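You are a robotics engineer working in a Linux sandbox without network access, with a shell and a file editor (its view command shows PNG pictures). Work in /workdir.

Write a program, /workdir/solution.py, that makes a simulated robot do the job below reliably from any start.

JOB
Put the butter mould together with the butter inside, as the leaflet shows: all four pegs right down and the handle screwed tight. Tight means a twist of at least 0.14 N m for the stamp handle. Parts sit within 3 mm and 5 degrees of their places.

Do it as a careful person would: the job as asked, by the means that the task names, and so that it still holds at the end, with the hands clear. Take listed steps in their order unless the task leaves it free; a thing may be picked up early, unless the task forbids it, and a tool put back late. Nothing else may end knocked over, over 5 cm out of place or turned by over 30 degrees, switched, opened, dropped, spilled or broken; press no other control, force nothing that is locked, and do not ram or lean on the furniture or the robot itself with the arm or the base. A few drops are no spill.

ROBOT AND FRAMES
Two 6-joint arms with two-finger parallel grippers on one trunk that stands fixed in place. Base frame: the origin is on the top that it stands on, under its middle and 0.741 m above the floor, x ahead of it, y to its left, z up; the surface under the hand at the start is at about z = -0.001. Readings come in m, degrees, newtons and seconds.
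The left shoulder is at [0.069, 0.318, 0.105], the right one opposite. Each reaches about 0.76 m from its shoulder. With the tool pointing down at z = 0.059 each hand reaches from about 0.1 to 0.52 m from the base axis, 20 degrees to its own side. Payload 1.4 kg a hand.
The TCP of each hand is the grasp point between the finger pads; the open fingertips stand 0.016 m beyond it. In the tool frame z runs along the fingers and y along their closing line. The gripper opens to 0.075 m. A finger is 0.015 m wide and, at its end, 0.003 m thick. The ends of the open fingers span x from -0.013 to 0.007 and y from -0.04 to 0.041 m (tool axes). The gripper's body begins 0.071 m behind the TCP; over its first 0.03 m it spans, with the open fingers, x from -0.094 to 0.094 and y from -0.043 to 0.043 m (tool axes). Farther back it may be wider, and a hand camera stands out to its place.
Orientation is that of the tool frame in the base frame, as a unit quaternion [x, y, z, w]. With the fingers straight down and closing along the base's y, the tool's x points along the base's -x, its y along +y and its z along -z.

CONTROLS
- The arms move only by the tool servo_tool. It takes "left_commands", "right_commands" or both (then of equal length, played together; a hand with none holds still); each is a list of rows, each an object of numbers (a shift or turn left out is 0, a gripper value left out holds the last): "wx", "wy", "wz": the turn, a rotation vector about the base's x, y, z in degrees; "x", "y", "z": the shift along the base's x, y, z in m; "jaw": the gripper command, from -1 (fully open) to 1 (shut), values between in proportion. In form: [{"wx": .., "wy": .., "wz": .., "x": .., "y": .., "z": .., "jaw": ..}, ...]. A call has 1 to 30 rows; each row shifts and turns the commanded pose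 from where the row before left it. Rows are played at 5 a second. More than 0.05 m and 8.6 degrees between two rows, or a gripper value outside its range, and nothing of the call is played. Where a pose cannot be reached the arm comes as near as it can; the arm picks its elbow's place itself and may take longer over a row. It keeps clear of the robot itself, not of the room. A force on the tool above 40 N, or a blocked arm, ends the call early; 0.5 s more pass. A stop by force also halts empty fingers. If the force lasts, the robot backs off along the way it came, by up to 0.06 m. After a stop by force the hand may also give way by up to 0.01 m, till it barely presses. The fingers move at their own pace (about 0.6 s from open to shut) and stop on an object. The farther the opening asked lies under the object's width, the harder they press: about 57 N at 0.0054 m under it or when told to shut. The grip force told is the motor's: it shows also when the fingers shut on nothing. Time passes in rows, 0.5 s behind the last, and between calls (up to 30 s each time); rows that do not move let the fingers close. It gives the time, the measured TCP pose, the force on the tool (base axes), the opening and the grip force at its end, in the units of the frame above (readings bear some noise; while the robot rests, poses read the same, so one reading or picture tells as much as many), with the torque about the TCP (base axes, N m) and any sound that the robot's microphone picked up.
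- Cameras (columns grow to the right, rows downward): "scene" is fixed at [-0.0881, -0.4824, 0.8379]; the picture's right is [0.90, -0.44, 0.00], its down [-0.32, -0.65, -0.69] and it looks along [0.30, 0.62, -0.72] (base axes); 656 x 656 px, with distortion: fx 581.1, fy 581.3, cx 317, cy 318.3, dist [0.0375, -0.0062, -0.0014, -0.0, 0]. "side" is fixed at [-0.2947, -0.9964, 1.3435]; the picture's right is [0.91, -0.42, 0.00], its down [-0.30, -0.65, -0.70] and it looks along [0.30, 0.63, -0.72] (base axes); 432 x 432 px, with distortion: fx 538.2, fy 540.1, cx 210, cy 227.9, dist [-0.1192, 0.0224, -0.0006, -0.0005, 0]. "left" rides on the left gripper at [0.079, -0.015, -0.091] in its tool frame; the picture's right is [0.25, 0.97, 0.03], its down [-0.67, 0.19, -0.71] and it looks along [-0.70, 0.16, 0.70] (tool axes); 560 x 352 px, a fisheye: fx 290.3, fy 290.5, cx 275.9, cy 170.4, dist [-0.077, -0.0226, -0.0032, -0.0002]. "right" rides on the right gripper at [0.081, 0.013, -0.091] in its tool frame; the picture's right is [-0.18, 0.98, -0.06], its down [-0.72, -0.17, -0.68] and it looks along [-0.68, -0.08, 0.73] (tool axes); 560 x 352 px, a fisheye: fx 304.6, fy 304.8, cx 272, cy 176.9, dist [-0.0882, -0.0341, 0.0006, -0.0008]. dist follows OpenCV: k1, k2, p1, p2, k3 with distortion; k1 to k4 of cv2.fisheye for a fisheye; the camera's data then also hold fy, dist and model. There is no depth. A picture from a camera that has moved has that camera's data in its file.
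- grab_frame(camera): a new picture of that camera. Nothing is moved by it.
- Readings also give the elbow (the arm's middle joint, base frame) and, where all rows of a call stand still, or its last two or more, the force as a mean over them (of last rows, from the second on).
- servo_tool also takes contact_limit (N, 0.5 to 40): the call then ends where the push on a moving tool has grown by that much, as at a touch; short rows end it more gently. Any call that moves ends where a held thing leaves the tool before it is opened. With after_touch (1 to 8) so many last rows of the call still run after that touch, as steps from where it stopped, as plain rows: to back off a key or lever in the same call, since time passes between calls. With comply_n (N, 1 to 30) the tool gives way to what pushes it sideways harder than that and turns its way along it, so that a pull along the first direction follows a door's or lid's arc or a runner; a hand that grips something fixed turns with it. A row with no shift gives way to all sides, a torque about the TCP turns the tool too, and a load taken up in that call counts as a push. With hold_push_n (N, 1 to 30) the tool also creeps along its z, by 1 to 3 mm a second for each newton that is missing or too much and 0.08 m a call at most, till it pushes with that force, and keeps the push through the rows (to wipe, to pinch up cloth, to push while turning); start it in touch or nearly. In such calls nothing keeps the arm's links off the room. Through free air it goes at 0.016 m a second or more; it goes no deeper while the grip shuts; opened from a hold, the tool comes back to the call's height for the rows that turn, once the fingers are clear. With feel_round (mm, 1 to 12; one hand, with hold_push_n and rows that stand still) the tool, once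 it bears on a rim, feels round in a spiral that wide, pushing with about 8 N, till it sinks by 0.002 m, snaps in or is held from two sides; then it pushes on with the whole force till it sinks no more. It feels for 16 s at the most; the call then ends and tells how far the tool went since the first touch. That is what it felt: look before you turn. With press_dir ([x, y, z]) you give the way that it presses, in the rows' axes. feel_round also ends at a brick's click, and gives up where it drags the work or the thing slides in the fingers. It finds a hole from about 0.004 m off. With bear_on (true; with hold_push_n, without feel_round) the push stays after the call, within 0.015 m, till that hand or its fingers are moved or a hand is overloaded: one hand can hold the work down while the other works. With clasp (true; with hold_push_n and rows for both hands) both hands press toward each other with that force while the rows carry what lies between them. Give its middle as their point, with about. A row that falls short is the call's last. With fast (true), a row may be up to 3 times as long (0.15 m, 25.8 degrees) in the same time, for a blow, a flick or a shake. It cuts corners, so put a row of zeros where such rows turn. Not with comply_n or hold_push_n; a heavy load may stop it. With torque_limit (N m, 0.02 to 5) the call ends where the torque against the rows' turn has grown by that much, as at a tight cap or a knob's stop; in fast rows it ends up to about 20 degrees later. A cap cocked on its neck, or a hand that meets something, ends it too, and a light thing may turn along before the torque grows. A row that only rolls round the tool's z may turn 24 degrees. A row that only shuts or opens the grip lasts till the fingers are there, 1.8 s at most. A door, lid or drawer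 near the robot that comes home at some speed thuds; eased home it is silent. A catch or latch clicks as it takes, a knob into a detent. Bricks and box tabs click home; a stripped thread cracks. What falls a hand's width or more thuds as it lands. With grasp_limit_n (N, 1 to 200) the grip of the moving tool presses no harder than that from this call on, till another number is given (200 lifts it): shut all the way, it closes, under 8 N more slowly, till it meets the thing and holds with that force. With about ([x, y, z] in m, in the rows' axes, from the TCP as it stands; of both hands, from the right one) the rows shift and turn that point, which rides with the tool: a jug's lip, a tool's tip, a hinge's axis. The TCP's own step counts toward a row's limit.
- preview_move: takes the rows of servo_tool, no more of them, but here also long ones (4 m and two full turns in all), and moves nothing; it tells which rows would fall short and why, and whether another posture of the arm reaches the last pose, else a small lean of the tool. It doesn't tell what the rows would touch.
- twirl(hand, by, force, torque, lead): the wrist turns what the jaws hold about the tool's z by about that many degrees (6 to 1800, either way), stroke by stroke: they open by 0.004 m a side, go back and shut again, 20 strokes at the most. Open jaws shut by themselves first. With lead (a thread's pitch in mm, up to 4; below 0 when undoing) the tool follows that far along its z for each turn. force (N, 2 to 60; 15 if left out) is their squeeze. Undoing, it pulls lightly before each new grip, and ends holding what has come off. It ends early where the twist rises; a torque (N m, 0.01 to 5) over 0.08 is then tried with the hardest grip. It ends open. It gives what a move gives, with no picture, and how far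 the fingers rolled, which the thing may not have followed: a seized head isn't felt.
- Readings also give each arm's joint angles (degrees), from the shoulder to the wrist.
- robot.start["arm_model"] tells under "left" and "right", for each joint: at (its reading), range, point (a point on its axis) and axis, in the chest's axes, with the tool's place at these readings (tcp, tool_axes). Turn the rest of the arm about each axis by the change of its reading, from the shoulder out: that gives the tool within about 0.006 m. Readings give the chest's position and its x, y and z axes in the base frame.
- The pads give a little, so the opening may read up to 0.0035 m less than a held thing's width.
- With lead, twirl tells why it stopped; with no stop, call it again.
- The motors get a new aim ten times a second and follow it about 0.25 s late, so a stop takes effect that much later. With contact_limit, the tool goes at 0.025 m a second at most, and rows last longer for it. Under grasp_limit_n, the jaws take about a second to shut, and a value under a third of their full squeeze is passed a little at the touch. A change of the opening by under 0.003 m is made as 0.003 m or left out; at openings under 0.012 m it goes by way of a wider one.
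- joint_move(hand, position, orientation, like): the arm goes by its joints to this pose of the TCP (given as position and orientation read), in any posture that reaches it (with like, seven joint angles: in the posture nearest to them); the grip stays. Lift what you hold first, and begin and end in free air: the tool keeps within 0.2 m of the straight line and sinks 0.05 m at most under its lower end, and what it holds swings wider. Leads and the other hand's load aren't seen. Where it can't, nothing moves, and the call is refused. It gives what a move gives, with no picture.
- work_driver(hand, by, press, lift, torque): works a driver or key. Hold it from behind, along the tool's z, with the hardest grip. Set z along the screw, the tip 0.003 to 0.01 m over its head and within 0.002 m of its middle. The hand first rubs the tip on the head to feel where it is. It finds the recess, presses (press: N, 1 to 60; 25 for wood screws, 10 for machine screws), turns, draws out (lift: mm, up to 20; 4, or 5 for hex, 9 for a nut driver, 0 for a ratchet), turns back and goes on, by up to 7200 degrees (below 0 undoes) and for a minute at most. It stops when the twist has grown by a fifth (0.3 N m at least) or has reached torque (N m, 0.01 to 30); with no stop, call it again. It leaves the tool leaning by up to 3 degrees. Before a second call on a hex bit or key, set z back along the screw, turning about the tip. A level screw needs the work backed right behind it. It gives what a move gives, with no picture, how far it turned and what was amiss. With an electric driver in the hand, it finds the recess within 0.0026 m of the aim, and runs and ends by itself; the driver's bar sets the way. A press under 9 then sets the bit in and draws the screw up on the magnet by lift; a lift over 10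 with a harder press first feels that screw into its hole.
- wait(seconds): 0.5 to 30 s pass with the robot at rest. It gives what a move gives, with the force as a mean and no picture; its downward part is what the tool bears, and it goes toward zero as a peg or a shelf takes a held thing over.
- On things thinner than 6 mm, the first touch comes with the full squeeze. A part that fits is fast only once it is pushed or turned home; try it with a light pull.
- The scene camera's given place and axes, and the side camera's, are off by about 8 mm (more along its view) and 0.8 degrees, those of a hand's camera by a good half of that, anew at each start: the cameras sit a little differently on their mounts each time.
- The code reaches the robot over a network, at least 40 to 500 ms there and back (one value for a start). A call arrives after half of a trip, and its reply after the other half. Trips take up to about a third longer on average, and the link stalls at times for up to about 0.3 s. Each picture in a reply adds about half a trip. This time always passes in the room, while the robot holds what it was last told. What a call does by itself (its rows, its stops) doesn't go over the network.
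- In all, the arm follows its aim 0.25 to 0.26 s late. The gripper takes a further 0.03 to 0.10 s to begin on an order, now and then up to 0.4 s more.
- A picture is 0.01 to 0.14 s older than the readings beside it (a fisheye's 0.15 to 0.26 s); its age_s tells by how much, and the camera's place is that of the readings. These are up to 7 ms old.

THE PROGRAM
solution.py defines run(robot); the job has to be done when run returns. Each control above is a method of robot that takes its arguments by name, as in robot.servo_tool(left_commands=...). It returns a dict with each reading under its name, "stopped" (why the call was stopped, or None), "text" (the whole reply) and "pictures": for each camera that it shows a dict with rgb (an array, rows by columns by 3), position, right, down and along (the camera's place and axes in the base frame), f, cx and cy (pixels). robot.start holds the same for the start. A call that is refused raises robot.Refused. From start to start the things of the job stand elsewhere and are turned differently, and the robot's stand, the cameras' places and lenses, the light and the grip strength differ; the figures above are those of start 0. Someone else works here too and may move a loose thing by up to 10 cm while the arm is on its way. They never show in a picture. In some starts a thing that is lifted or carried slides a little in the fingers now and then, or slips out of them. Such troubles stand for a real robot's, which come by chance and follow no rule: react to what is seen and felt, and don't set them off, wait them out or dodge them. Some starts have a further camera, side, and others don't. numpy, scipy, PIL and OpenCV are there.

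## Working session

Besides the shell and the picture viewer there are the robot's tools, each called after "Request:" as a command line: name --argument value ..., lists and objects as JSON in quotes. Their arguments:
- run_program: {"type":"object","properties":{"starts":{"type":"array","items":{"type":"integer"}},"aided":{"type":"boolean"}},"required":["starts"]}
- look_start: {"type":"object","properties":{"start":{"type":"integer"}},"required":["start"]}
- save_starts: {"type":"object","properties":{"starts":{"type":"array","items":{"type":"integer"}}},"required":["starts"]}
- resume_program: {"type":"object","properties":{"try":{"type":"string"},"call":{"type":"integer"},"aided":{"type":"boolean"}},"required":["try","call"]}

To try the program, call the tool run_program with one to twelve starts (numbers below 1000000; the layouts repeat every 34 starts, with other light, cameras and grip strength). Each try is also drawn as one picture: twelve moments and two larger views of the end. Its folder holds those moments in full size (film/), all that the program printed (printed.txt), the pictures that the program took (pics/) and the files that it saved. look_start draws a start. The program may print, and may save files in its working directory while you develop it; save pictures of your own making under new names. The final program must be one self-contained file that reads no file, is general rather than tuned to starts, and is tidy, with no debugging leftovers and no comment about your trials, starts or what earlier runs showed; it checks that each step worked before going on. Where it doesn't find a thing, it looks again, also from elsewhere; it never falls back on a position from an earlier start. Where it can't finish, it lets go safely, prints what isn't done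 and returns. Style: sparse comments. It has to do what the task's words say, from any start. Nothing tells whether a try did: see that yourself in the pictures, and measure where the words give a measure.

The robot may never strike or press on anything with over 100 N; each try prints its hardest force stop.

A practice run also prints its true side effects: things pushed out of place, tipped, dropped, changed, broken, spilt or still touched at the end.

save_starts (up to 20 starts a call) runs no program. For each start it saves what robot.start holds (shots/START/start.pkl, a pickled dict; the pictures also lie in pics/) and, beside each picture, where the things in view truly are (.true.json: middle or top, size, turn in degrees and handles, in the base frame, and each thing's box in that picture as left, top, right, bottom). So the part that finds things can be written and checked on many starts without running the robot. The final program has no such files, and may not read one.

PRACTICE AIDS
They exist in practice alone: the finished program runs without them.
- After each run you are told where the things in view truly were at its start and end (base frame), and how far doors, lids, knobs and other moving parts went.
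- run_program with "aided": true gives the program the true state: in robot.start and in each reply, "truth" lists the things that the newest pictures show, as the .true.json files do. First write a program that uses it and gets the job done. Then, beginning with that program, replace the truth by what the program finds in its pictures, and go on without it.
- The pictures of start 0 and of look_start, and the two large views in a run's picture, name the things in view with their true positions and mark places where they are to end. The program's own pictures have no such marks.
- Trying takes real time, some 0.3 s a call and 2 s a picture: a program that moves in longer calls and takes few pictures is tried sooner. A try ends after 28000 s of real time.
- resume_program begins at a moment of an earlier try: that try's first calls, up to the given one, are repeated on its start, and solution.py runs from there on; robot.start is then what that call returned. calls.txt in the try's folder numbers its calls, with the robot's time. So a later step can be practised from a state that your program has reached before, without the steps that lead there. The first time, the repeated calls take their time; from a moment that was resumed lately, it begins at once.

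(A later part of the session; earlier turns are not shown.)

```bash
cd /workdir && cat src/k_plan.py
```

```text
# ---------------------------------------------------------------- choosing a hand and a grasp

ASKEW = 100  # the cost of a grasp that is only good for moving a part to a better place


def holds(points, tilts, skews=(0,), cost=0):
    """Grasps at points of a part, the better points first, tilted about the closing line and skewed across it."""
    return [(point, skew, tilt, cost + rank / 2 + (point[0] / 45) ** 4 + abs(skew) / 3)
            for rank, point in enumerate(points) for skew in skews for tilt in tilts]


class Handling:
    """How a kind of part is taken. Grasps are tool poses in the part's frame; turns leave the part as it is."""

    def __init__(self, size, weight, draw, options, step=180, symmetry=None, tilt=(0, 20), flip=None):
        self.size, self.weight, self.draw, self.symmetry = size, weight, draw, symmetry or step
        flips = [pose()] + ([pose(Z * flip, rot(X * 180))] if flip else [])
        self.turns = np.array([F @ turn(Z * a) for F in flips for a in range(0, 360, self.symmetry)])
        grasps, costs = [], []
        for F, a, (point, skew, lean, cost) in itertools.product(flips, range(0, 360, step), options):
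            end_on = np.exp(-((lean + 42) / 16) ** 2) * (self.symmetry < 180)  # the camera looks along a round part
            grasps.append(F @ turn(Z * a) @ pose(point, rot(X * skew) @ rot(Y * lean) @ DOWN) @ pose(-PAD))
            costs.append(cost + ((lean - tilt[0]) / tilt[1]) ** 2 + 8 * end_on)
        self.grasps, self.costs = np.array(grasps), np.array(costs)

    def width(self, grasp):
        """The opening at which the fingers hold the part."""
        return np.round(self.size[0] * norm(grasp[..., :2, 1]) + self.size[1] * abs(grasp[..., 2, 1]))


EDGEWISE = (holds([(x, -4.5, 32) for x in (35, 10, 47, -25)], (0, 15, 30), [90], ASKEW)
            + holds([(x, -7, 32) for x in (35, 10, 47, -25)], (0, -20, -40), [90], ASKEW + 2))
CROSSWISE = [hold for x, tilts in ((4, (90, 110, 130)), (-4, [-90]), (-6.3, (-110, -130)))
             for hold in holds([(x, 0, z) for z in (50, 38, 63)], tilts, cost=ASKEW)]
HANDLING = {
    "long side": Handling((14, 64), 0.8, 16, holds([(-18, 0, 44), (5, 0, 44), (30, 0, 44), (-44, 0, 48), (-66, 0, 36)],
                                                   range(-60, 41, 10)) + EDGEWISE, flip=64),
    "end piece": Handling((12, 64), 0.55, 16, holds([(-8, 0, 47), (-16, 0, 50), (4, 0, 48), (56, 0, 50), (-56, 0, 52)],
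                                                    range(-60, 31, 10)) + EDGEWISE, flip=64),
    "peg": Handling((14, 0), 0.05, 34, holds([(0, 0, 60)], range(-60, 41, 10)) + holds([(6.3, 0, 57)], (50, 60), cost=3)
                    + holds([(-2.5, 0, 55)], (-50, -60, -68), cost=3) + CROSSWISE, 30, tilt=(-2, 16)),
    "peg holder": Handling((50, 0), 2, 4, holds([(x, 0, 26) for x in (0, -46, 46)], range(-30, 31, 10))),
    "butter": Handling((52, 28), 2.2, 10, holds([(0, 0, 35)], range(-50, 31, 10))
                       + holds([(0, 0, 27)], range(-50, 31, 10), (-10, 10, -20, 20), ASKEW), tilt=(-10, 9)),
    "stamp": Handling((12, 0), 0.6, 10, holds([(0, 0, 26.5)], range(-50, 31, 10)), 30, 180, (0, 17)),
    "handle": Handling((34, 11), 0.2, 10, holds([(0, 0, 36)], range(-135, 136, 5))
                       + holds([(0, 0, 36)], range(-135, 136, 5), (-25, 25, -45, 45), ASKEW), 30, tilt=(0, 45)),
}

# For each kind: how far out it meets the rim, how well it is aimed, how it may lie once seated, and how it has to.
FITS = {
    "long side": (11.5, (0.9, 0.5, 1.2, 1.5, 1, 0.4), (3, 0.7, 0.1, 0.3, 0.1, 0.6), (6, 2.5, 2, 3, 2, 2.5)),
    "end piece": (34, (1.5, 0.8, 0.5, 0.6, 1.5, 0.7), (3, 0.8, 0.1, 0.1, 0.3, 1.5), (2.5, 2.5, 2, 2, 3, 3)),
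    "peg": (30, (0.5, 0.5, 1, 1.2, 1.2, 10), (0.5, 0.5, 0.2, 1, 1, 0), (2.5, 2.5, 2, 5, 5, 180)),
    "butter": (54, (0.6, 0.5, 2, 1, 1.2, 1), (1.5, 1.5, 0.2, 0.2, 0.2, 1.5), (6, 6, 4, 6, 5, 6)),
    "stamp": (10, (0.5, 0.6, 1.2, 1.5, 1.2, 0.5), (1.5, 1.5, 0.2, 0.3, 0.3, 2), (3.5, 3.5, 2.5, 4, 3, 4.5)),
    "handle": (5.5, (0.5, 0.5, 1, 1.5, 1.5, 10), (0.5, 0.5, 0.5, 1, 1, 0), (2.5, 2.5, 3, 6, 6, 180)),
    "table": (0, (4, 4, 2, 2, 2, 6), None, None),
}
AIMS = np.mgrid[-4.5:4.6:0.25, -3:3.1:0.25].reshape(2, -1).T  # along and across the line of sight


class Seat:
    """A place for a kind of part on a base, or on the table. The part comes from the side that way points to."""

    def __init__(self, kind, base, T, way=Z, part=None):
        self.kind, self.base, self.T, self.way, self.part = kind, base, T, way, part
        self.rim, self.aim, self.spread, self.allowed = FITS[kind if base else "table"]
        self.root, self.via, self.filled = base and base.root(), self, False
        self.bias = np.zeros(3)  # what touch has shown the pictures to be off by
        self.beyond = 2.5 if way[2] else 3.5  # how far past the seat a push is aimed
        self.outward = X * np.sign(T[0, 3]) * (kind == "peg" and base is not None)  # away from the end piece
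        self.blocked = []  # where the part has met the rim
        self.fall = 40 if base and kind == "butter" else 0  # the fingers do not fit in beside the butter

    def frame(self):
        return self.base.world() if self.base else pose()

    def tool(self, shift, lean=0 * Z):
        return self.frame() @ pose(self.T[:3, 3] + self.bias + shift, rot(lean) @ self.T[:3, :3]) @ inv(self.part.T)

    def miss(self):
        T = inv(self.frame()) @ self.part.world()
        return np.r_[T[:3, 3] - self.T[:3, 3], rotvec(T[:3, :3] @ self.T[:3, :3].T)]

    def out(self):
        return self.miss()[:3] @ self.way

    def aside(self):
        return self.miss()[:3] - self.way * self.out() - self.bias

    def entered(self):
        upright, twisted = norm(self.miss()[3:5]) < 12, HANDLING[self.kind].symmetry == 180 and abs(self.miss()[5]) > 20
        return -8 < self.out() < max(self.rim - 3, 4) and norm(self.aside()) < 7 and upright and not twisted

    def likeliest(self, sight):
        """The best aim that is left. The pictures are least sure along the line of sight."""
        across, scale = unit(np.cross(self.way, sight)), 0.4 if self.fall else 1
        aims = scale * AIMS @ (np.cross(across, self.way), across)
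        odds = np.exp(-0.5 * norm(AIMS / (2.1, 1.2)) ** 2) * (aims[:, 2] > -0.5)
        for spot in self.blocked:
            odds *= 1 - 0.9 * np.exp(-(norm(aims - spot) / 1.5 / scale) ** 4)
        return aims[odds.argmax()]

    def drifts(self):
        """The poses to which a side or an end piece may have slid."""
        if self.kind == "long side":
            return [pose(X * shift) @ self.T for shift in range(-24, 25, 6)]
        return [pose(self.way * shift) @ self.T @ turn(Z * yaw) for shift in range(0, 31, 6) for yaw in (0, -6, 6)]

    def snagged(self):
        """The butter tips in the fingers where an end of it meets the rim. The aim then shifts away from that end."""
        tipped = np.sign(self.miss()[4]) if self.fall and abs(self.miss()[4]) > 6 else 0
        self.bias[0] = np.clip(self.bias[0] + 1.8 * tipped, -3.6, 3.6)
        return tipped != 0


def from_feet(points):
    """How far points are from the feet of the arms and of the pole."""
    return np.min([norm((points - foot)[..., :2]) for foot in (Z, *FOOT.values())], 0)


def edgewise(grasp):
    return abs(grasp[..., 2, 1]) > 0.9


def upward(tool):
    """The steepest way along the pads."""
    return unit(Z - tool[..., :3, 1] * tool[..., 2:3, 1])


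def lifted(tool, by):
    tool = tool.copy()
    tool[..., :3, 3] += by * upward(tool)
    return tool


class Planner(Lookout):
    def __init__(self, robot):
        super().__init__(robot)
        self.daring = 0  # how much of its margin round things the hand gives up

    def strains(self, arm, part, tools, shifts, opening, beside=None):
        """The cost of each tool pose, moved through these shifts; infinite where it cannot be done."""
        cost = np.zeros(len(tools))
        postures = [arm.solve(pose(shift) @ tools) for shift in shifts]
        for q in postures:
            spare = arm.spare(q)
            lean = (0.5 - spare[:, 3]).clip(0, 4)  # leaning the tool a little relieves the wrist
            spare = (spare + np.outer(lean, np.eye(6)[3])) / (6, 6, 6, 3, 10, 6)
            strain = ((2 - spare).clip(0) ** 2).sum(1) / 2 + (q[:, 4] / 45) ** 2 + 4 * lean
            cost += np.where(spare.min(1) > 0.15, strain, np.inf)
        beside = self.other(arm).parking if beside is None else beside
        for q, margin in zip(postures + [None], (0, 0, 10)):
            able = np.isfinite(cost)
            if able.any():
                q = q[able] if not margin else arm.reach(lifted(tools[able], 60))
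                room = self.clearance(arm, q, opening, [part], beside=beside) - margin + self.daring
                cramped = (1 - arm.own_room(q, *arm.balls(q, opening)) / 25).clip(0) ** 2 * 8
                cost[able] += np.where(room > 0, (1 - room / 6).clip(0) ** 2 * 4 + cramped, np.inf)
        return cost / len(shifts)

    def grasps(self, arm, part, at, beside=None):
        """The different grasps by which an arm can take a part from a pose, and their costs."""
        how = HANDLING[part.kind]
        tools, openings = at @ how.grasps, how.width(how.grasps) + 8
        usable = (abs(tools[:, 2, 1]) < (0.72 if part.kind in PLATES else 0.35)) & (tools[:, 2, 2] < -0.3)
        cost = np.full(len(tools), np.inf)
        for opening in np.unique(openings[usable]):
            chosen = usable & (openings == opening)
            cost[chosen] = self.strains(arm, part, tools[chosen], [0 * Z, how.draw * Z], opening, beside)
        alike = (cost + how.costs).reshape(len(how.turns), -1)
        best = (alike.argmin(0) * alike.shape[1] + np.arange(alike.shape[1]))[np.isfinite(alike.min(0))]
        return how.grasps[best], alike.ravel()[best]

    def carry(self, arm, part, grasps, costs, seat):
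        """The cheapest way for one arm to bring a part to a seat: cost, grasp, the part's turn."""
        how, frame = HANDLING[part.kind], seat.frame()
        if not len(grasps):
            return np.inf, None, None
        tools = (frame @ seat.T @ how.turns[:, None] @ grasps).reshape(-1, 4, 4)
        shifts = np.outer((seat.fall, seat.rim + 4), frame[:3, :3] @ seat.way)
        cost = self.strains(arm, part, tools, shifts, how.size[0] + 6)
        if seat.outward.any():  # a peg has to pass over the end piece
            q = arm.solve(pose(Z * 56) @ tools)
            cost -= arm.spare(q)[:, 3].clip(None, 0) * np.where(q[:, 1] < -20, 1.2, 0.3)
        cost = cost.reshape(len(how.turns), -1) + (costs if seat.base else 0.3 * costs) + np.where(edgewise(grasps), np.inf, 0)
        turned, grasp = np.unravel_index(cost.argmin(), cost.shape)
        far = norm(FOOT[arm.hand] - tools[0, :3, 3])
        unsteady = far / 300 + (max(far - 380, 0) / 40) ** 2 * (seat.fall > 0)
        return cost.min() + unsteady, grasps[grasp], how.turns[turned]

    def direct(self, part, at, seat):
        """The cheapest way for either arm to bring a part from a pose to a seat: cost, grasp, arm."""
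        options = [(*self.carry(arm, part, *self.grasps(arm, part, at), seat)[:2], arm) for arm in self.tuned]
        cost, grasp, arm = min(options, key=lambda option: option[0])
        return cost if cost < ASKEW else np.inf, grasp, arm

    def allot(self, seats):
        """Shares out the loose parts among seats of a kind so that none is hard to do. Gives the first seat's."""
        parts = [t for t in self.things if t.kind == seats[0].kind and t.root() is not self.board]
        if len(parts) == 1:
            return parts[0]
        costs = np.array([[min(self.direct(part, part.world(), seat)[0], 50) for part in parts] for seat in seats])
        return parts[linear_sum_assignment(costs ** 2)[1][0]]

    def free_spots(self, part, count=8):
        spots = np.mgrid[140:500:30, -330:331:30, 0:1].reshape(3, -1).T.astype(float)
        room = self.distance(spots + Z * 10, [part], table=False) - part.shape.radius
        room = np.minimum(room, from_feet(spots) - 170)
        merit = np.where(room > 8, np.minimum(room, 60) - norm(spots - (300, 0, 0)) / 8, -np.inf)
        for _ in range(count):
            if np.isfinite(merit.max()):
                yield spots[merit.argmax()]
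                merit[norm(spots - spots[merit.argmax()]) < 85] = -np.inf

    def stopover(self, part, choices, seat):
        """The best place on the table for changing the grasp, given each arm's grasps: cost, grasp, arm, place."""
        best = np.inf, None, None, None
        for spot, rest in itertools.product(self.free_spots(part), RESTS[part.kind]):
            for yaw in range(0, HANDLING[part.kind].symmetry if rest[2, 2] > 0.9 else 360, 30):
                place = Seat(part.kind, None, flat(*spot, yaw) @ rest, part=part)
                cost, grasp, arm = min(((*self.carry(arm, part, *hold, place)[:2], arm) for arm, hold in choices.items()),
                                       key=lambda option: option[0])
                if cost < best[0]:
                    cost += min(1.5 * self.direct(part, place.T, seat)[0], 60 + norm(spot - (300, 0, 0)) / 10)
                if cost < best[0]:
                    best = cost, grasp, arm, place
        return best

    def meeting(self, giver, seat):
        """The best posture in which to hold out a part to the other hand, and that hand's grasp."""
        part, taker, best = giver.held, self.other(giver), (np.inf, None, None)
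        places = np.array([flat(x, y, 210, yaw) @ turn(X * lean) @ pose(-part.shape.centre) for x, y, yaw, lean in
                           itertools.product((230, 330), (-90, 0, 90), range(0, 360, 30), (0, -35, 35, 180, -145, 145))])
        postures = giver.solve(places @ inv(part.T))
        able = np.flatnonzero(giver.spare(postures).min(1) > 8)
        for k in able[self.clearance(giver, postures[able], 75, load=giver.cargo(), beside=taker.parking) > 35]:
            grasps, costs = self.grasps(taker, part, places[k], postures[k])
            costs = costs + (postures[k, 4] / 45) ** 2
            if costs.min(initial=ASKEW) < min(best[0], ASKEW):
                onward = self.carry(taker, part, grasps, costs, seat)[:2], (costs.min() + 25, grasps[costs.argmin()])
                best = min([best] + [(*option, postures[k]) for option in onward], key=lambda option: option[0])
        if taker not in self.tuned or best[1] is None:
            raise Trouble(f"the {part.kind} cannot be set upright")
        return best[2], best[1]
```

```bash
cd /workdir && sed -n 1,270p src/m_job.py
```

```text
# ---------------------------------------------------------------- the job

PARTS = 2 * PLATES + 4 * ("peg",) + ("butter", "stamp", "handle")
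PITCH, THREAD = 1.75, 2160  # the stud takes six turns
STRIDE = 6  # degrees between the poses of a stroke
TIGHT = 0.25  # N m beyond the running torque


class Job(Planner):
    def __init__(self, robot):
        super().__init__(robot)
        self.seats, self.tight, self.nudged = [], False, False

    def pick(self, arm, part, grasp):
        """Grips a part. Tells whether it did, which it does not where the part has moved."""
        width = HANDLING[part.kind].width(grasp)

        def tool(up=0.0):
            return lifted(part.world() @ grasp, up)

        def stays(wide, limit):
            before = part.centre()
            match = self.look(arm, part.root(), wide)
            log("part %.2f/%d" % (match.support(part), match.nodes[part].count), error(part))  #DEV
            if match.support(part) < 0.3:
                part.rest(None, part.world())
                raise Lost(part)
            return norm(part.centre() - before) < limit

        self.make_way(arm)
        above = ((apply(part.world(), part.shape.points) - tool()[:3, 3]) @ upward(tool())).max() + 28
        self.travel(arm, arm.reach(tool(above + 20)))
        if not stays(True, 15):
            return False
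        arm.line(tool(above))
        if not stays(False, 6):
            return False
        goal = tool()
        opening = max([min(width + extra, 75) for extra in (26, 18, 12, 8)],
                      key=lambda w: min(self.clearance(arm, arm.solve(goal)[None], w, [part])[0], (w - width) / 2))
        arm.open(opening)
        if arm.line(goal):
            arm.settle(goal, (1.2, 0.7, 1.2, 1, 1.5, 1), PAD, goal[:3, :3], 5)
        if norm(offset(arm.world(), goal)) > 9:
            self.withdraw(arm)
            raise Lost(part.root())
        if part.kind == "butter":
            arm.grip_softly(HANDLING["butter"].size[0])
        else:
            arm.grip()
        log("gripped %.1f" % arm.width, arm.reply[arm.hand + "_grasp_force"], offset(arm.world(), goal))  #DEV
        if not min(width, 52) - 5 < arm.width < width + 3:
            arm.open(max(opening, arm.width + 8))
            self.withdraw(arm)
            raise Lost(part.root())
        part.rest(arm, twist(offset(arm.world(), goal) * (1, 0, 1, 0, 1, 0)) @ inv(grasp), IN_HAND)
        arm.held, arm.grasp, arm.load = part, grasp, HANDLING[part.kind].weight
        return True

    @staticmethod
    def withdraw(arm):
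        arm.line(lifted(arm.world(), 42), 5)
        arm.open()

    def fetch(self, seat):
        """Takes up a seat's part, by a grasp that brings it there or to a stopover."""
        part, place, seated = seat.part, seat, seat.entered()
        cost, grasp, arm = self.direct(part, part.world(), seat)
        if cost > 16 and part.root().kind == "peg holder" and from_feet(part.centre()) < 125 and not self.nudged:
            return self.nudge(part.root(), part)
        if cost > 10 or seated:
            choices = {a: self.grasps(a, part, part.world()) for a in self.tuned}
            other = (np.inf,) if seated else self.stopover(part, choices, seat)
            if other[0] < 1.5 * cost - (6 if seat.fall else 14):
                cost, grasp, arm, place = other
            elif seated or not np.isfinite(cost):
                options = [(c, g, a) for a in choices for g, c in zip(*choices[a]) if seated or edgewise(g)]
                cost, grasp, arm = min(options, key=lambda option: option[0], default=(np.inf, None, None))
        if not np.isfinite(cost):
            self.daring += 4
            raise Trouble(f"no hand can take the {seat.kind}")
        log("PLAN", part.kind, arm.hand, "tilt %.0f cost %.1f" % (np.arctan2(-grasp[2, 0], -grasp[2, 2]) / RAD, cost), "direct" if place is seat else place.T[:3, 3])  #DEV
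        if self.pick(arm, part, grasp):
            seat.via, seat.blocked = place, []
            if not seated:
                arm.line(pose(Z * (HANDLING[part.kind].draw + 15)) @ arm.world(), 4, False)

    def nudge(self, tray, part):
        """Slides a tray by a little, since a part in it stands too close to the robot for the hands."""
        def room(shift):
            corners = apply(tray.T, tray.shape.outposts) + shift
            free = np.minimum(self.distance(corners, self.family(tray), table=False), STAND.distance(corners))
            return from_feet(part.centre() + shift) + 5 * min(free.min() - 4, 0)

        shift = max(ring(36, 0), key=room)
        place = Seat(tray.kind, None, pose(shift) @ tray.T, part=tray)
        options = [(c, g, a) for a in self.tuned for g, c in zip(*self.grasps(a, tray, tray.T))]
        _, grasp, arm = min(options, key=lambda option: option[0], default=(0, None, None))
        log("NUDGE", shift, _, arm and arm.hand)  #DEV
        self.nudged = not arm or self.pick(arm, tray, grasp)
        if arm and arm.held:
            arm.line(pose(shift + 2 * Z) @ arm.world(), 4, False)
            self.release(arm, place, 62)

    def hand_over(self, giver, seat):
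        """A plate that was picked up by its edges is held out, and the other hand takes it by its faces."""
        posture, grasp = self.meeting(giver, seat)
        log("MEET", posture, inv(giver.held.T)[:3, 3], grasp[:3, 3])  #DEV
        self.make_way(giver)
        self.travel(giver, posture)
        giver.step(np.zeros(6))
        self.look(giver, None)
        if self.pick(self.other(giver), giver.held, grasp):
            giver.let_go()
            giver.open()
            giver.line(giver.world() @ pose(-Z * 45))
            self.park(giver)

    def feel_board(self, arm, seat):
        """Sets the held part down on the board for a moment, since the pictures tell its height too roughly."""
        for _ in range(2):
            arm.step(arm.dip(seat.part.T[:3, 3], max(seat.miss()[2] + 3.5, 1)))
        arm.step(np.zeros(6))
        self.look(arm, seat.root)
        lowest = apply(seat.part.world(), seat.part.shape.points)[:, 2].min() - seat.T[2, 3]
        seat.bias[2] = np.clip(lowest, -1.5, 3.5) + 1
        log("felt", lowest.round(1), seat.miss(), error(seat.part, seat))  #DEV

    def approach(self, arm, seat):
        """Brings the held part up to its seat. Tells whether it did, which it does not where the seat has moved."""
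        def before(aside):
            return seat.tool(seat.way * (seat.rim + 7) + aside * seat.outward)

        hover = before(12)
        top = max([apply(t.world(), t.shape.points)[:, 2].max() for t in self.family(seat.root)], default=0)
        self.make_way(arm)
        self.travel(arm, arm.reach(pose(Z * max(top + 20 - apply(hover, arm.cargo())[:, 2].min(), 20)) @ hover))
        self.look(arm, seat.root, True)
        if norm(offset(hover, before(12))[:3]) > 5:
            return False
        arm.line(pose(3 * (1 - seat.way[2]) * Z) @ before(3))
        return True

    def enter(self, arm, seat):
        """Brings the held part a little way into its seat. Tells whether it is in."""
        part, way = seat.part, seat.way
        if way[2]:
            self.look(arm, seat.root)
        else:
            self.feel_board(arm, seat)
        sight = (part.world() - arm.world() @ arm.mount)[:3, 3] @ seat.frame()[:3, :3]
        dips, drift = part.kind not in PLATES, np.zeros(3)
        for _ in range(7):
            trial = seat.likeliest(sight)
            for last in (False, True):
                tip, start = part.T[:3, 3], seat.tool(way * (seat.rim + 3) + trial)
                if dips:
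                    start = arm.place(arm.solve(seat.tool(way * (seat.rim - 0.5) + trial - drift)) + arm.dip(tip, -3.5))
                arm.settle(start, np.multiply(seat.aim, 1 if last else 2), tip, seat.frame()[:3, :3], 8 if last else 3)
                if not last:
                    self.look(arm, seat.root)
                log("settled", seat.miss(), trial if last else error(part, seat))  #DEV
            for _ in range(2):
                if dips:
                    arm.step(arm.dip(tip, seat.out() - seat.rim + (10 if seat.fall else 6)))
                else:
                    arm.push(seat.tool(way * (seat.rim - 6) + trial), 12, 1 if way[2] else 4)
                if seat.entered() or seat.out() > seat.rim - 1:
                    break
            strayed = seat.aside() - trial
            drift = (drift + 0.5 * strayed * (abs(strayed) > 0.5)).clip(-1.5, 1.5)
            self.look(arm, seat.root)
            log("pecked", seat.miss(), strayed, arm.reply[arm.hand + "_force"], error(part, seat))  #DEV
            snagged = seat.snagged()
            if seat.entered() and not snagged:
                return True
            seat.blocked = [] if snagged else seat.blocked + [seat.aside()]
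            arm.line(seat.tool(way * (seat.rim + 5 + 8 * snagged)), 3, False)
            if snagged:
                return False
        raise Trouble(f"the {part.kind} does not go into its place")

    def put(self, arm, seat):
        """Takes the held part to its seat and lets go."""
        part, way = seat.part, seat.way
        opening = max(HANDLING[part.kind].size[0], arm.width) + 9
        if not (seat.base and seat.entered()):
            if not self.approach(arm, seat) or seat.base and not self.enter(arm, seat):
                return
        if seat.fall:
            heights = np.arange(22, seat.fall + 6, 2)
            room = self.clearance(arm, arm.solve(np.array([seat.tool(Z * h) for h in heights])), opening)
            part.rest(arm, part.T, IN_HAND * (0.08, 0.08, 0.08, 0.08, 1, 0.08))  # the walls hide too much of it
            if not self.hover(arm, seat, heights[np.minimum(room, 3).argmax()]):
                part.rest(arm, part.T, 2 * IN_HAND)
                arm.line(seat.tool(Z * (seat.rim + 13)), 3, False)
                return
        elif way[2]:
            for pull in (0, 2, 4, 6):
                if pull:
                    arm.line(seat.tool(seat.outward * pull + Z * (seat.out() + 2)), 3, False)
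                arm.push(seat.tool(seat.outward * pull - seat.beyond * way), 9, 1 + (pull > 0))
                log("pushed", seat.miss())  #DEV
                if seat.out() < 2.5 or not seat.outward.any():
                    break
        else:
            seat.bias[1] += seat.aside()[1] - seat.aside()[1].clip(-0.6, 0.6)  # or it would drag a side along
            arm.push(seat.tool(-0.2 * Z - seat.beyond * way, 0.8 * np.cross(Z, way)), 8, 4)
            log("pushed", seat.miss())  #DEV
        self.release(arm, seat, opening)

    def hover(self, arm, seat, height):
        """Centres the held part over its seat. Tells whether it hangs free."""
        arm.line(seat.tool(Z * height), 3, False)
        for _ in range(4):
            self.look(arm, seat.root, not seat.fall)
            log("hover", seat.miss(), error(seat.part, seat))  #DEV
            if seat.snagged():
                return False
            before = arm.q
            arm.settle(seat.tool(Z * height), seat.aim, apply(seat.part.T, 15 * Z), seat.frame()[:3, :3], 5)
            if abs(arm.q - before).max() < 0.5:
                break
        log("hovered", seat.miss())  #DEV
        return True

    def release(self, arm, seat, opening):
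        part, way = seat.part, seat.way
        arm.step(np.zeros(6))
        out = seat.out() * (not seat.fall)
        felt = pose((seat.aside() + seat.bias) * (1, 1, 0) + way * out * (out > 1.5)) @ seat.T
        arm.let_go()
        part.rest(seat.base, pose(way * out * (out > 5)) @ seat.T, seat.spread)
        part.T = felt
        arm.open(opening)
        self.withdraw(arm)
        if seat.base:
            self.inspect(seat, arm)

    def inspect(self, seat, arm=None):
        """Notes whether the part is seen to sit right. If not, it gets a second and a third look from elsewhere."""
        part, spread = seat.part, np.maximum(seat.spread, (1.5, 1.5, 1.5, 1.5, 1.5, 0))
        for again in (not arm, True, True):
            if again:
                arm = self.face(part.centre(), 200) or arm or self.tuned[0]
            match = self.look(arm, self.board, True, {part: spread})
            if part.kind in PLATES or seat.out() > 3:
                self.refit(match, part, seat.drifts() if part.kind in PLATES else [seat.T], spread, 0.72, 0.12)
            seen = match.support(part) > (0.62 if seat.fall else 0.5)
            seat.filled = seen and (abs(seat.miss()) < seat.allowed).all()
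            log("RESULT", part.kind, seat.filled, "%.2f/%d" % (match.support(part), match.nodes[part].count), seat.miss(), error(part, seat))  #DEV
            if seat.filled:
                return
        if not seen:
            part.rest(None, part.world())
            self.seek(part)

    def deliver(self, arm, seat):
        """Takes the held part to where it is bound, or to a place on the table if its grasp does not allow that."""
        def turned(place):
            return place and self.carry(arm, part, inv(part.T)[None], np.zeros(1), place)[2]

        part = arm.held
        for T in (part.T, inv(arm.grasp)):
            if turned(seat.via) is None:
                part.rest(arm, T, part.spread if T is part.T else IN_HAND / 100)
                seat.via = self.stopover(part, {arm: (inv(T)[None], np.zeros(1))}, seat)[3]
        if not seat.via:
```

```bash
cd /workdir && sed -n 270,520p src/m_job.py
```

```text
        if not seat.via:
            raise Trouble(f"the {part.kind} cannot be put anywhere")
        part.rest(arm, part.T @ inv(turned(seat.via)), part.spread)
        self.put(arm, seat.via)

    def fill(self, seat):
        """Takes the next step toward filling a seat. Tells whether it is filled."""
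        arm = next((a for a in self.arms if a.held), None)
        checkpoint(self, "held" if arm else seat.kind)  #DEV
        if not arm:
            if not seat.filled:
                self.fetch(seat)
        elif seat.entered():
            self.put(arm, seat)
        elif arm.blind > 1:
            self.set_aside(arm)
            self.unhand(arm)
            raise Lost(seat.part)
        elif edgewise(arm.grasp):
            self.hand_over(arm, seat)
        else:
            self.deliver(arm, seat)
        return seat.filled

    def insist(self, step, seat):
        """Repeats a step until it has worked, finding again what gets lost on the way."""
        lost, troubles = None, []
        for _ in range(20):
            try:
                if lost and lost is seat.part and norm(seat.miss()[:2]) < 6 and seat.out() < seat.rim + 10:
                    lost.rest(seat.base, seat.T, seat.spread)
                    self.inspect(seat)
                elif lost:
                    self.seek(lost)
                lost = None
                if step(seat):
                    return
            except Lost as trouble:
                lost = None if isinstance(trouble.thing.parent, Arm) else trouble.thing
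                log("LOST", trouble.thing.kind)  #DEV
            except Trouble as trouble:
                log("TROUBLE", trouble)  #DEV
                troubles.append(trouble)
                if len(troubles) == 4:
                    raise
        raise Trouble(f"the {seat.kind} does not stay in its place")

    def arc(self, handle, stroke, lead=0.0):
        """Tool poses round the handle's ball, over the middle of the mould."""
        height = handle.world()[2, 3] + 33
        return np.array([pose(apply(self.board.T, Z * (height - lead * k * STRIDE / 360))) @ grasp
                         for k, grasp in enumerate(stroke)])

    def come_to(self, handle):
        """Puts open fingers round the handle. Gives the arm and the grasps through which it can turn."""
        options = []
        for arm, tilt in itertools.product(self.tuned, (0, -4, -8, -14)):
            ahead = self.board.centre() - FOOT[arm.hand]
            grasps = [turn(Z * (heading(ahead) + a)) @ turn(Y * tilt) @ pose(6 * Z, DOWN) for a in range(102, -103, -STRIDE)]
            able = self.strains(arm, handle, self.arc(handle, grasps), [0 * Z, -10 * Z], 48) < 2
            for good, run in itertools.groupby(zip(grasps, able), lambda item: item[1]):
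                stroke = [grasp for grasp, _ in run]
                if good and len(stroke) > 5:
                    options.append((len(stroke) - norm(ahead) / 30 + tilt / 3, arm, stroke))
        if not options:
            raise Trouble("no hand can turn the handle")
        _, arm, stroke = max(options, key=lambda option: option[0])
        middle = [stroke[len(stroke) // 2]]
        log("STROKE", arm.hand, len(stroke), round(angle(-Z, stroke[0][:3, 2])))  #DEV
        self.make_way(arm)
        self.travel(arm, arm.reach(pose(Z * 45) @ self.arc(handle, middle)[0]))
        self.look(arm, self.board, True)
        arm.open(48)
        arm.line(self.arc(handle, middle)[0])
        return arm, stroke

    def take_handle(self, arm, handle, grasp, force):
        if self.look(arm, self.board, True).support(handle) < 0.4:
            raise Trouble("the handle is off its stud")
        arm.settle(self.arc(handle, [grasp])[0], (1, 1, 1.5, 1.5, 1.5, 5), tries=4)
        arm.grip(force)
        if abs(arm.width - 32.5) > 4:
            arm.open(48)
            raise Trouble("the handle is not between the fingers")

    def screw(self, seat):
        """Turns the handle down in strokes, the last ones slowly, until it is tight."""
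        handle, rolled, running = seat.part, 0, [0.07]
        handle.spread = (0.5, 0.5, 5, 1, 1, 0)
        arm, stroke = self.come_to(handle)
        span = STRIDE * (len(stroke) - 1)
        for _ in range(2 * THREAD // span):
            now = abs(arm.solve(self.arc(handle, stroke))[:, 5] - arm.q[5]).argmin()
            arm.follow(arm.reach(self.arc(handle, stroke[now::-1])), 35)
            force, pace = (40, 9) if rolled + span > THREAD - 100 or seat.out() < -7.5 else (18, 35)
            self.take_handle(arm, handle, stroke[0], force)
            turning = arm.follow(arm.reach(self.arc(handle, stroke, PITCH)), pace, False, torque_limit=0.12)
            rolled += span
            log("stroke", pace, turning, arm.torque, seat.out().round(1), seat.base.T[:3, 3], error(handle))  #DEV
            if turning and arm.torque < np.median(running) + 0.12:
                running.append(arm.torque)
            elif self.tighten(arm, np.median(running) + TIGHT) and seat.out() < -5:
                arm.step(np.zeros(6))
                arm.open(48)
                self.withdraw(arm)
                return True
            arm.open(48)
        raise Trouble("the handle does not get tight")

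    @staticmethod
    def tighten(arm, torque):
        """Leads the last joint ever farther while the others keep the hand over the stud. Tells whether it held."""
        start, urge = arm.world(), np.zeros(6)
        for _ in range(16):
            if arm.torque > torque:
                return True
            rolled = offset(start, arm.world())[5]
            arm.follow([arm.solve(start @ turn(Z * (rolled + 1)))], 6, False, urge)
            urge[5] -= 0.5 * (offset(start, arm.world())[5] < rolled + 0.8 and urge[5] > -3)
            log("tighten", arm.torque, offset(start, arm.world()), urge[5])  #DEV
        return False

    def straighten(self, seat):
        """Tightening may leave the stamp askew. It is then lifted by the handle and set down in the middle."""
        stamp, handle = seat.part, self.seats[-1].part
        self.inspect(seat)
        if seat.filled and norm(seat.miss()[:2]) < 1.5 and abs(seat.miss()[5]) < 2.8:
            return True
        arm, stroke = self.come_to(handle)
        self.take_handle(arm, handle, stroke[len(stroke) // 2], 40)
        T = inv(arm.world()) @ stamp.world()
        stamp.rest(arm, pose(-Y * T[1, 3]) @ T, 1.5 * IN_HAND)
        arm.held, arm.load = stamp, HANDLING["stamp"].weight
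        with contextlib.suppress(Lost):
            self.hover(arm, seat, 3)
            arm.step(arm.dip(stamp.T[:3, 3], seat.out()))
        self.release(arm, seat, 48)
        return False

    def review(self, count):
        """How far each part is off its place, by some views of the mould."""
        misses = []
        for _ in range(count):
            arm = self.face(self.board.centre() + Z * 45, 215) or self.tuned[0]
            match = self.look(arm, self.board, True, {s.part: (0.5, 0.5, 2, 1, 1, 0) for s in self.seats[4:8]})
            for seat in self.seats[:4] * (len(self.seats) <= 4):
                self.refit(match, seat.part, seat.drifts(), seat.spread, 0.72, 0.15)
            misses.append([seat.miss() for seat in self.seats])
            log("CREEP", np.array(misses[-1])[:4, 0], *[error(s.part, s)[5:].split("]")[0].split()[:2] for s in self.seats[:4]])  #DEV
        return np.median(misses, 0)

    def close_up(self, _):
        """The frame creeps in its play. Where it stands out, the end piece is pushed home again."""
        count, limit = (3, 1.9) if self.tight else (1, 2.4)
        misses = self.review(count)
        for beyond in (1.5, 1.5, 3, 3):
            proud, k = max((max(misses[[0, 1, k], :3] @ self.seats[k].way), k) for k in range(2, min(len(misses), 4)))
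            if proud < limit:
                break
            end = self.seats[k]
            end.filled, end.beyond, end.bias = False, beyond, 0.6 * Z
            with contextlib.suppress(Trouble):
                self.insist(self.fill, end)
            misses = self.review(count)
        for seat, miss in zip(self.seats[:8], misses):
            seat.filled = norm(miss[:3]) < 3 and norm(miss[3:5]) < 5
        return True

    def assemble(self, *seats):
        """Fills some seats of one kind."""
        for k, seat in enumerate(seats):
            if resumed(self, seat):  #DEV
                continue  #DEV
            if len(self.seats) in (3, 4, 8) and not seat.part:
                self.insist(self.close_up, self.seats[2])
            if seat.kind == "end piece":
                seat.rim += max(side.miss()[:3] @ seat.way for side in self.seats[:2])
            seat.part, self.daring = seat.part or self.allot(seats[k:]), 0
            self.seats.append(seat)
            self.insist(self.fill, seat)
        return seats

    def work(self):
        """The leaflet's steps in their order."""
        self.survey()
        board = self.board
        sides = self.assemble(*[Seat("long side", board, pose((0, s * 36.7, 20))) for s in SIGNS])
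        ends = self.assemble(*[Seat("end piece", board, flat(s * 61, 0, 20, 90), s * X) for s in SIGNS])
        self.assemble(*[Seat("peg", side.part, pose((s * 75.6, 0, 14))) for s in SIGNS for side in sides])
        self.assemble(Seat("butter", board, pose(Z * 30)))
        stamp, = self.assemble(Seat("stamp", board, pose(Z * 74)))
        handle, = self.assemble(Seat("handle", stamp.part, pose(Z * 26.5)))
        checkpoint(self, "screw")  #DEV
        self.insist(self.screw, handle)
        self.tight = True
        self.insist(self.straighten, stamp)
        self.insist(self.close_up, ends[0])

    def stand_back(self):
        """Sets down what is still held and takes the hands clear."""
        for arm in sorted(self.arms, key=lambda a: not a.held):
            with contextlib.suppress(Trouble, self.robot.Refused):
                if arm.held and not any(seat.part is arm.held and seat.entered() for seat in self.seats):
                    self.set_aside(arm)
            with contextlib.suppress(Trouble, self.robot.Refused):
                self.unhand(arm)
                self.park(arm)

    def unhand(self, arm):
        arm.let_go()
        if arm.width < 70:
            arm.open(arm.width + 9)
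            self.withdraw(arm)

    def set_aside(self, arm):
        """Lowers the held part, as it hangs, on to a free spot of the table."""
        for spot in self.free_spots(arm.held):
            tool = flat(*spot, heading(spot - FOOT[arm.hand]) - arm.q[0]) @ pose(R=arm.world()[:3, :3])
            tool[2, 3] = 1 - apply(tool, arm.cargo())[:, 2].min()
            if np.isfinite(self.strains(arm, arm.held, tool[None], [0 * Z, 20 * Z], arm.width + 9)[0]):
                self.travel(arm, arm.reach(pose(Z * 40) @ tool))
                arm.line(tool)
                return

    def undone(self):
        missing = list(PARTS)
        for seat in self.seats:
            if seat.filled:
                missing.remove(seat.kind)
        return [f"{kind} not in its place" for kind in missing] + ["handle not tight"] * (not self.tight)


def run(robot):
    job = Job(robot)
    try:
        job.work()
    except (Trouble, robot.Refused) as trouble:
        print(f"Giving up: {trouble}.")
        log(traceback.format_exc())  #DEV
    job.stand_back()
    print(f"Not done: {', '.join(job.undone())}." if job.undone() else "The mould is together and the handle is tight.")
```

```bash
cd /workdir && cat src/i_survey.py
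```

```text
# ---------------------------------------------------------------- looking round

TABLE = np.array([(x, y) for x in range(50, 810, 150) for y in range(-750, 760, 150)])
GROUND = np.mgrid[-200:900:12, -900:900:12, 0:1].T[0]
HAUNTS = np.array([(x, y, 15) for x in range(60, 620, 180) for y in range(-630, 640, 180)])
YAWS = {"leaflet": range(0, 360, 12), "board": range(0, 180, 10), "rack": range(0, 360, 10), "jar": [0],
        "peg holder": range(0, 180, 10), "handle": range(0, 360, 20), "peg": range(0, 360, 15)}
FIXED, RAW, TUNED = (5, 0.5), (8, 3), (1.5, 0.4)  # how far off a camera's pose may be
WIDE, NARROW = (18, 10, 5, 3), (8, 4, 3)
IN_HAND = np.array([1.2, 0.4, 0.8, 0.7, 2, 0.7])

# The poses in which a part rests on a level face.
RESTS = {
    "long side": [pose()],
    "end piece": [pose()],
    "peg": [pose(Z * 7) @ turn(Y * 90) @ pose(-Z * 34)],
    "butter": [pose()],
    "stamp": [pose()],
    "handle": [pose(Z * 16.2) @ turn(Y * 85) @ pose(-Z * 25), pose()],
}


def fallen(kind):
    """The poses in which a part may have come to lie or lean, on the table or on something low."""
    poses = [turn(X * lean) for lean in (0, -30, 30, -62, 62, 90)] if kind in PLATES else RESTS[kind]
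    return [pose(Z * (height - apply(T, SHAPES[kind].points)[:, 2].min())) @ T for T in poses for height in (0, 21)]


def assemblage(kind):
    """A thing as it rests on the table, with what it holds."""
    root = Thing(kind, pose())
    if kind == "rack":
        return [root] + [Thing(plate, pose((0, y, 10)), root, (4, 0.6, 0.3, 2, 0.3, 0.7)) for plate, y, _ in SLOTS]
    if kind == "peg holder":
        return [root] + [Thing("peg", pose((x, 0, 6)), root, (0.7, 0.7, 0.3, 1.2, 1.2, 0)) for x in (-69, -23, 23, 69)]
    return [root]


def around(point):
    return point[:2] + np.array(list(itertools.product((-65, 65), repeat=2)))


def leeway(root, shift, yaw):
    """A loose part may lie askew on something; the trays stand level."""
    return level(shift, yaw, min(shift, 3) * (root.kind in RESTS))


class Lookout(Scene):
    def __init__(self, robot):
        super().__init__(robot)
        self.tuned = []
        self.board = None
        balls = [arm.balls(arm.q[None], arm.width) for arm in self.arms]
        rings = [ring(r + 20, 0) + c for centres, radii in balls for c, r in zip(centres[0], radii)]
        self.ground = np.vstack(rings + [ring(125, 0) + foot for foot in FOOT.values()])[:, :2]

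    def doubt(self, view):
        return FIXED if not view.arm else TUNED if view.arm in self.tuned else RAW

    def make_way(self, arm):
        if not self.other(arm).held:
            self.park(self.other(arm))

    def note_table(self, view):
        """Widens the known part of the table by what a view shows. Beyond it there may be a wall."""
        share, inside = view.picture.sample(paint_shares(view)["table"].astype(np.float32), apply(inv(view.eye()), GROUND))
        seen = inside & (share > 0.7) & (unit(view.eye()[:3, 3] - GROUND)[..., 2] > 0.3)
        self.ground = np.vstack([self.ground, GROUND[cv2.erode(seen.astype(np.uint8), np.ones((3, 3))) > 0, :2]])
        self.walls = ConvexHull(self.ground).equations
        return view

    def sweep(self):
        """Pictures of the whole table, from high above it and from the fixed cameras."""
        def roomy(q):
            return self.clearance(arm, q[None], 75)[0] > 10

        views = []
        for camera, data in self.robot.start["pictures"].items():
            self.note_table(View(data, self.arms, next((a for a in self.arms if a.hand == camera), None)))
        for arm in self.arms:
            arm.parking = TUCKED + arm.q * (1, 0, 0, 0, 0, 1)
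            arm.follow([arm.parking])
            self.note_table(self.view(arm.hand))
        for arm in self.arms:
            for swing, width in ((-65, 75), (-25, 8), (15, 75), (55, 30)):
                postures = TUCKED + arm.outward * np.array([(swing - less, 0, 0, 0, 30, -90) for less in (0, 15, 30)])
                for q in list(filter(roomy, postures))[:1]:
                    arm.open(width)
                    self.travel(arm, q)
                    views.append(self.note_table(self.view(arm.hand)))
            arm.open()
            arm.parking = next(filter(roomy, TUCKED + np.outer(range(65, -11, -15), np.eye(6)[0]) * arm.outward), arm.parking)
            log("parking", arm.parking, len(views))  #DEV
            self.park(arm)
        return views + [self.note_table(self.view(camera)) for camera in self.robot.start["pictures"] if camera not in HANDS]

    def fit_mount(self, arm, views):
        """Corrects the hand camera's place by where it sees the fingers."""
        def tools(mount, reaches):
            for view in views:
                nodes = gripper(Node(None, inv(mount), spread=(4, 0.2)), view.width, traced=True)
                fit(view.picture, nodes, reaches)
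                yield nodes[2].support + nodes[3].support, nodes[0]

        best = max(tools(arm.mount, (30, 20, 10, 5, 3)), key=lambda item: item[0])[1].T
        shifts = [offset(best, tool.T) for _, tool in tools(inv(best), (5, 3, 3))]
        arm.mount = inv(best @ twist(np.median(shifts, 0)))

    def face(self, point, near):
        """Turns a hand's camera on a point from a new place. Gives the arm, or None."""
        for arm in sorted(self.tuned or self.arms, key=lambda a: (not a.held, norm(FOOT[a.hand] - point))):
            self.make_way(arm)
            if not arm.held and arm.width < 70:
                arm.open()
            for q in sorted(self.viewpoints(arm, point, near, 12), key=lambda q: abs(norm(q - arm.q) - 40)):
                if self.route(arm, q, 40) is not None:
                    self.travel(arm, q, 40)
                    return arm
        return None

    def glimpse(self, point, near):
        arm = self.face(point, near)
        return [self.view(arm.hand)] if arm else []

    def find(self, views, family, spots, least, yaws=None, rests=None):
        """Moves the family to where the views show it best. Tells whether they do."""
        root, others = family[0], [t for t in self.things if t not in family]
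        before, leads = root.T, []
        for view, root.T in itertools.product(views, rests or RESTS.get(root.kind, [before])):
            found = proposals(view, family, others, spots, yaws or YAWS.get(root.kind, range(0, 180, 12)))
            leads += [(score, move @ root.T, view) for score, move in found[:3]]
        root.T, best = before, None
        spreads = {**dict.fromkeys(family), root: level(15, 8, 10) if rests else leeway(root, 15, 8)}
        top = (0, 0)  #DEV
        for score, T, view in sorted(leads, key=lambda lead: -lead[0])[:12]:
            match = Match(view, others + family, spreads, self.doubt(view), (14, 8, 5, 3), {root: T})
            top = max(top, (score, match.support(*family)), key=sum)  #DEV
            if score + match.support(*family) > least:
                least, best = score + match.support(*family), match
        if best:
            best.accept()
        log("find", root.kind, bool(best), "%.2f+%.2f" % top, root.centre(), best and best.view.arm and best.view.arm.hand, error(root))  #DEV
        return best is not None

    def confirm(self, family, **options):
        """Tells whether a closer view shows the family at the same place."""
        root = family[0]
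        for _ in range(2):
            before = root.centre()
            views = self.glimpse(before, 190 + root.shape.radius)
            if self.find(views, family, [before[:2]], 1.2, **options) and norm(root.centre() - before) < 35:
                return True
        return False

    def hunt(self, family, points, **options):
        """Looks at one point after the other until the family is found."""
        return any(self.find(self.glimpse(point, 250 + family[0].shape.radius), family, around(point), 1.2, **options)
                   and self.confirm(family, **options) for point in points)

    def seek(self, root):
        """Finds a thing again that was moved or has fallen."""
        last = root.centre() * (1, 1, 0) + Z * 20
        points = [last] * 3 + sorted(HAUNTS, key=lambda point: norm(point - last))
        options = dict(rests=fallen(root.kind)) if root.kind in RESTS else dict(yaws=range(-40, 41, 8))
        if not self.hunt(self.family(root), points, **options):
            raise Trouble(f"the {root.kind} is not to be found")

    def discover(self, views, kind):
        family = assemblage(kind)
        if not (self.find(views, family, TABLE, 1.15) and self.confirm(family) or self.hunt(family, sorted(HAUNTS, key=norm) * 2)):
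            raise Trouble(f"the {kind} is not to be found")
        self.things += family
        return family[0]

    def sight_board(self, arm, reaches):
        """The readings, the tool's pose as seen from the board, and its weights. None if the board is not seen."""
        view, board = self.view(arm.hand), self.board
        match = Match(view, self.things, {board: None}, (12, 4), reaches)
        if match.support(board) < 0.65:
            if not self.find([view], [board], around(board.centre()), 1.35, range(-40, 41, 8)):
                return None
            match = Match(view, self.things, {board: None}, (12, 4), (6, 3))
        scatter = match.slack.scatter + np.diag([0.4] * 3 + [0.15] * 3) ** 2
        return view.read, view.way, inv(board.T) @ match.tool(), np.linalg.inv(np.linalg.cholesky(scatter))

    def tune(self, arm):
        """Learns the arm's errors from views of the board. Two odd views in a row mean that the board was moved."""
        board, known = self.board, self.board.T
        self.make_way(arm)
        postures = self.viewpoints(arm, board.centre(), 235, 300)
        postures = postures[np.argsort(-postures[:, 1])[:max((postures[:, 1] > -32).sum(), 60)]]
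        sightings, used, odd = [], [], 0
        for _ in range(min(28, len(postures))):
            apart = norm((postures[:, None] - (used or [np.median(postures, 0)])) / (1, 1, 1, 1, 1, 2.5)).min(1)
            used.append(postures[apart.argmax() if used else apart.argmin()])
            path, before = self.route(arm, used[-1], 50), board.centre()
            if path is None or not arm.follow(path):
                continue
            sighting = self.sight_board(arm, (40, 25, 12, 6, 3, 3)[min(len(sightings), 2):])
            if not sighting:
                continue
            sightings = sightings * bool(norm(board.centre() - before) < 15) + [sighting]
            placed, misfits = arm.calibrate(sightings, board.T, 25)
            log("tune", arm.hand, misfits, placed[:3, 3], arm.errors[0])  #DEV
            odd = (odd + 1) * (misfits[-1] >= max(misfits.max(), 5))
            if misfits.max() > 5 and len(sightings) > 1:
                del sightings[misfits.argmax()]
                if odd == 2:
                    sightings, odd = [sighting], 0
                placed, _ = arm.calibrate(sightings, board.T, 25)
            board.T = placed
            if len(sightings) == 8:
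                break
        if len(sightings) > 5:
            if self.tuned and norm(offset(known, board.T)) < 14:
                board.T, _ = arm.calibrate(sightings, known, 0.5)
            self.tuned.append(arm)

    def survey(self):
        views = self.sweep()
        for arm in self.arms:
            self.fit_mount(arm, [view for view in views if view.arm is arm])
        for kind in ("leaflet", "jar", "tile"):
            family = assemblage(kind)
            self.things += family * self.find(views, family, TABLE, 1.25)
        behind = next((t.T[:2, 1] for t in self.things if t.kind == "leaflet"), X[:2])  # the leaflet has its back to the wall
        self.walls = self.walls[self.walls[:, :2] @ behind > 0.7]
        self.board = self.discover(views, "board")
        for arm in sorted(self.arms, key=lambda a: norm(FOOT[a.hand] - self.board.centre())):
            self.tune(arm)
        if not self.tuned:
            raise Trouble("no hand sees the board well enough")
        for thing in self.things[:-1]:
            self.find(views, [thing], [thing.centre()[:2]], 1.25)
        for kind in ("rack", "peg holder", "butter", "stamp", "handle"):
            self.discover(views, kind)

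    def look(self, arm, root, wide=False, loose=()):
        """Updates a thing, what stands on it and what the hand holds from a new picture."""
        view, family, held = self.view(arm.hand), self.family(root), arm.held
        spreads = {t: t.spread for t in family + self.family(held)}
        if root:
            spreads[root] = leeway(root, 6, 3) if wide else leeway(root, 1.5, 0.6)
        spreads.update(loose)
        match = Match(view, self.things, spreads, TUNED, WIDE if wide else NARROW)
        log("look", "%.2f" % match.support(*family), "slack", offset(pose(), match.slack.T), *["| %s %.2f/%d %s" % (t.kind, match.support(t), match.nodes[t].count, offset(t.T, match.pose(t))) for t in spreads if t is root or t is held or t in loose])  #DEV
        if root and match.support(*family) < 0.5:
            raise Lost(root)
        match.accept()
        arm.slack = view.slack
        if held:
            for enough, tilts in ((0.6, (0, -12, 12)), (0.42, (-24, 24, -36, 36))):
                slides = [pose(PAD + (x, 0, z), rot(Y * tilt)) @ pose(-PAD) @ held.T
                          for x, z, tilt in itertools.product((0, -5, 5), (0, 6), tilts)]
                self.refit(match, held, slides, IN_HAND * (3, 1, 4, 1, 3, 1), enough, 0.2)
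            arm.blind = (arm.blind + 1) * (match.support(held) < 0.42)
            if arm.blind:
                raise Lost(held)
        return match

    def refit(self, match, part, guesses, spread, enough, margin):
        """Unless a match shows enough of a part, moves the part to a guess that the picture shows clearly better."""
        if match.support(part) < enough:
            best = max((Match(match.view, self.things, {part: spread}, None, (12, 6, 3), {part: T}) for T in guesses),
                       key=lambda other: other.support(part))
            log("slide? %s %.2f -> %.2f" % (part.kind, match.support(part), best.support(part)), offset(part.T, best.pose(part)), "TAKEN" * int(best.support(part) > max(match.support(part) + margin, 0.55)))  #DEV
            if best.support(part) > max(match.support(part) + margin, 0.55):
                part.rest(part.parent, best.pose(part), 1.5 * np.array(part.spread))
                match.nodes[part] = best.nodes[part]
```

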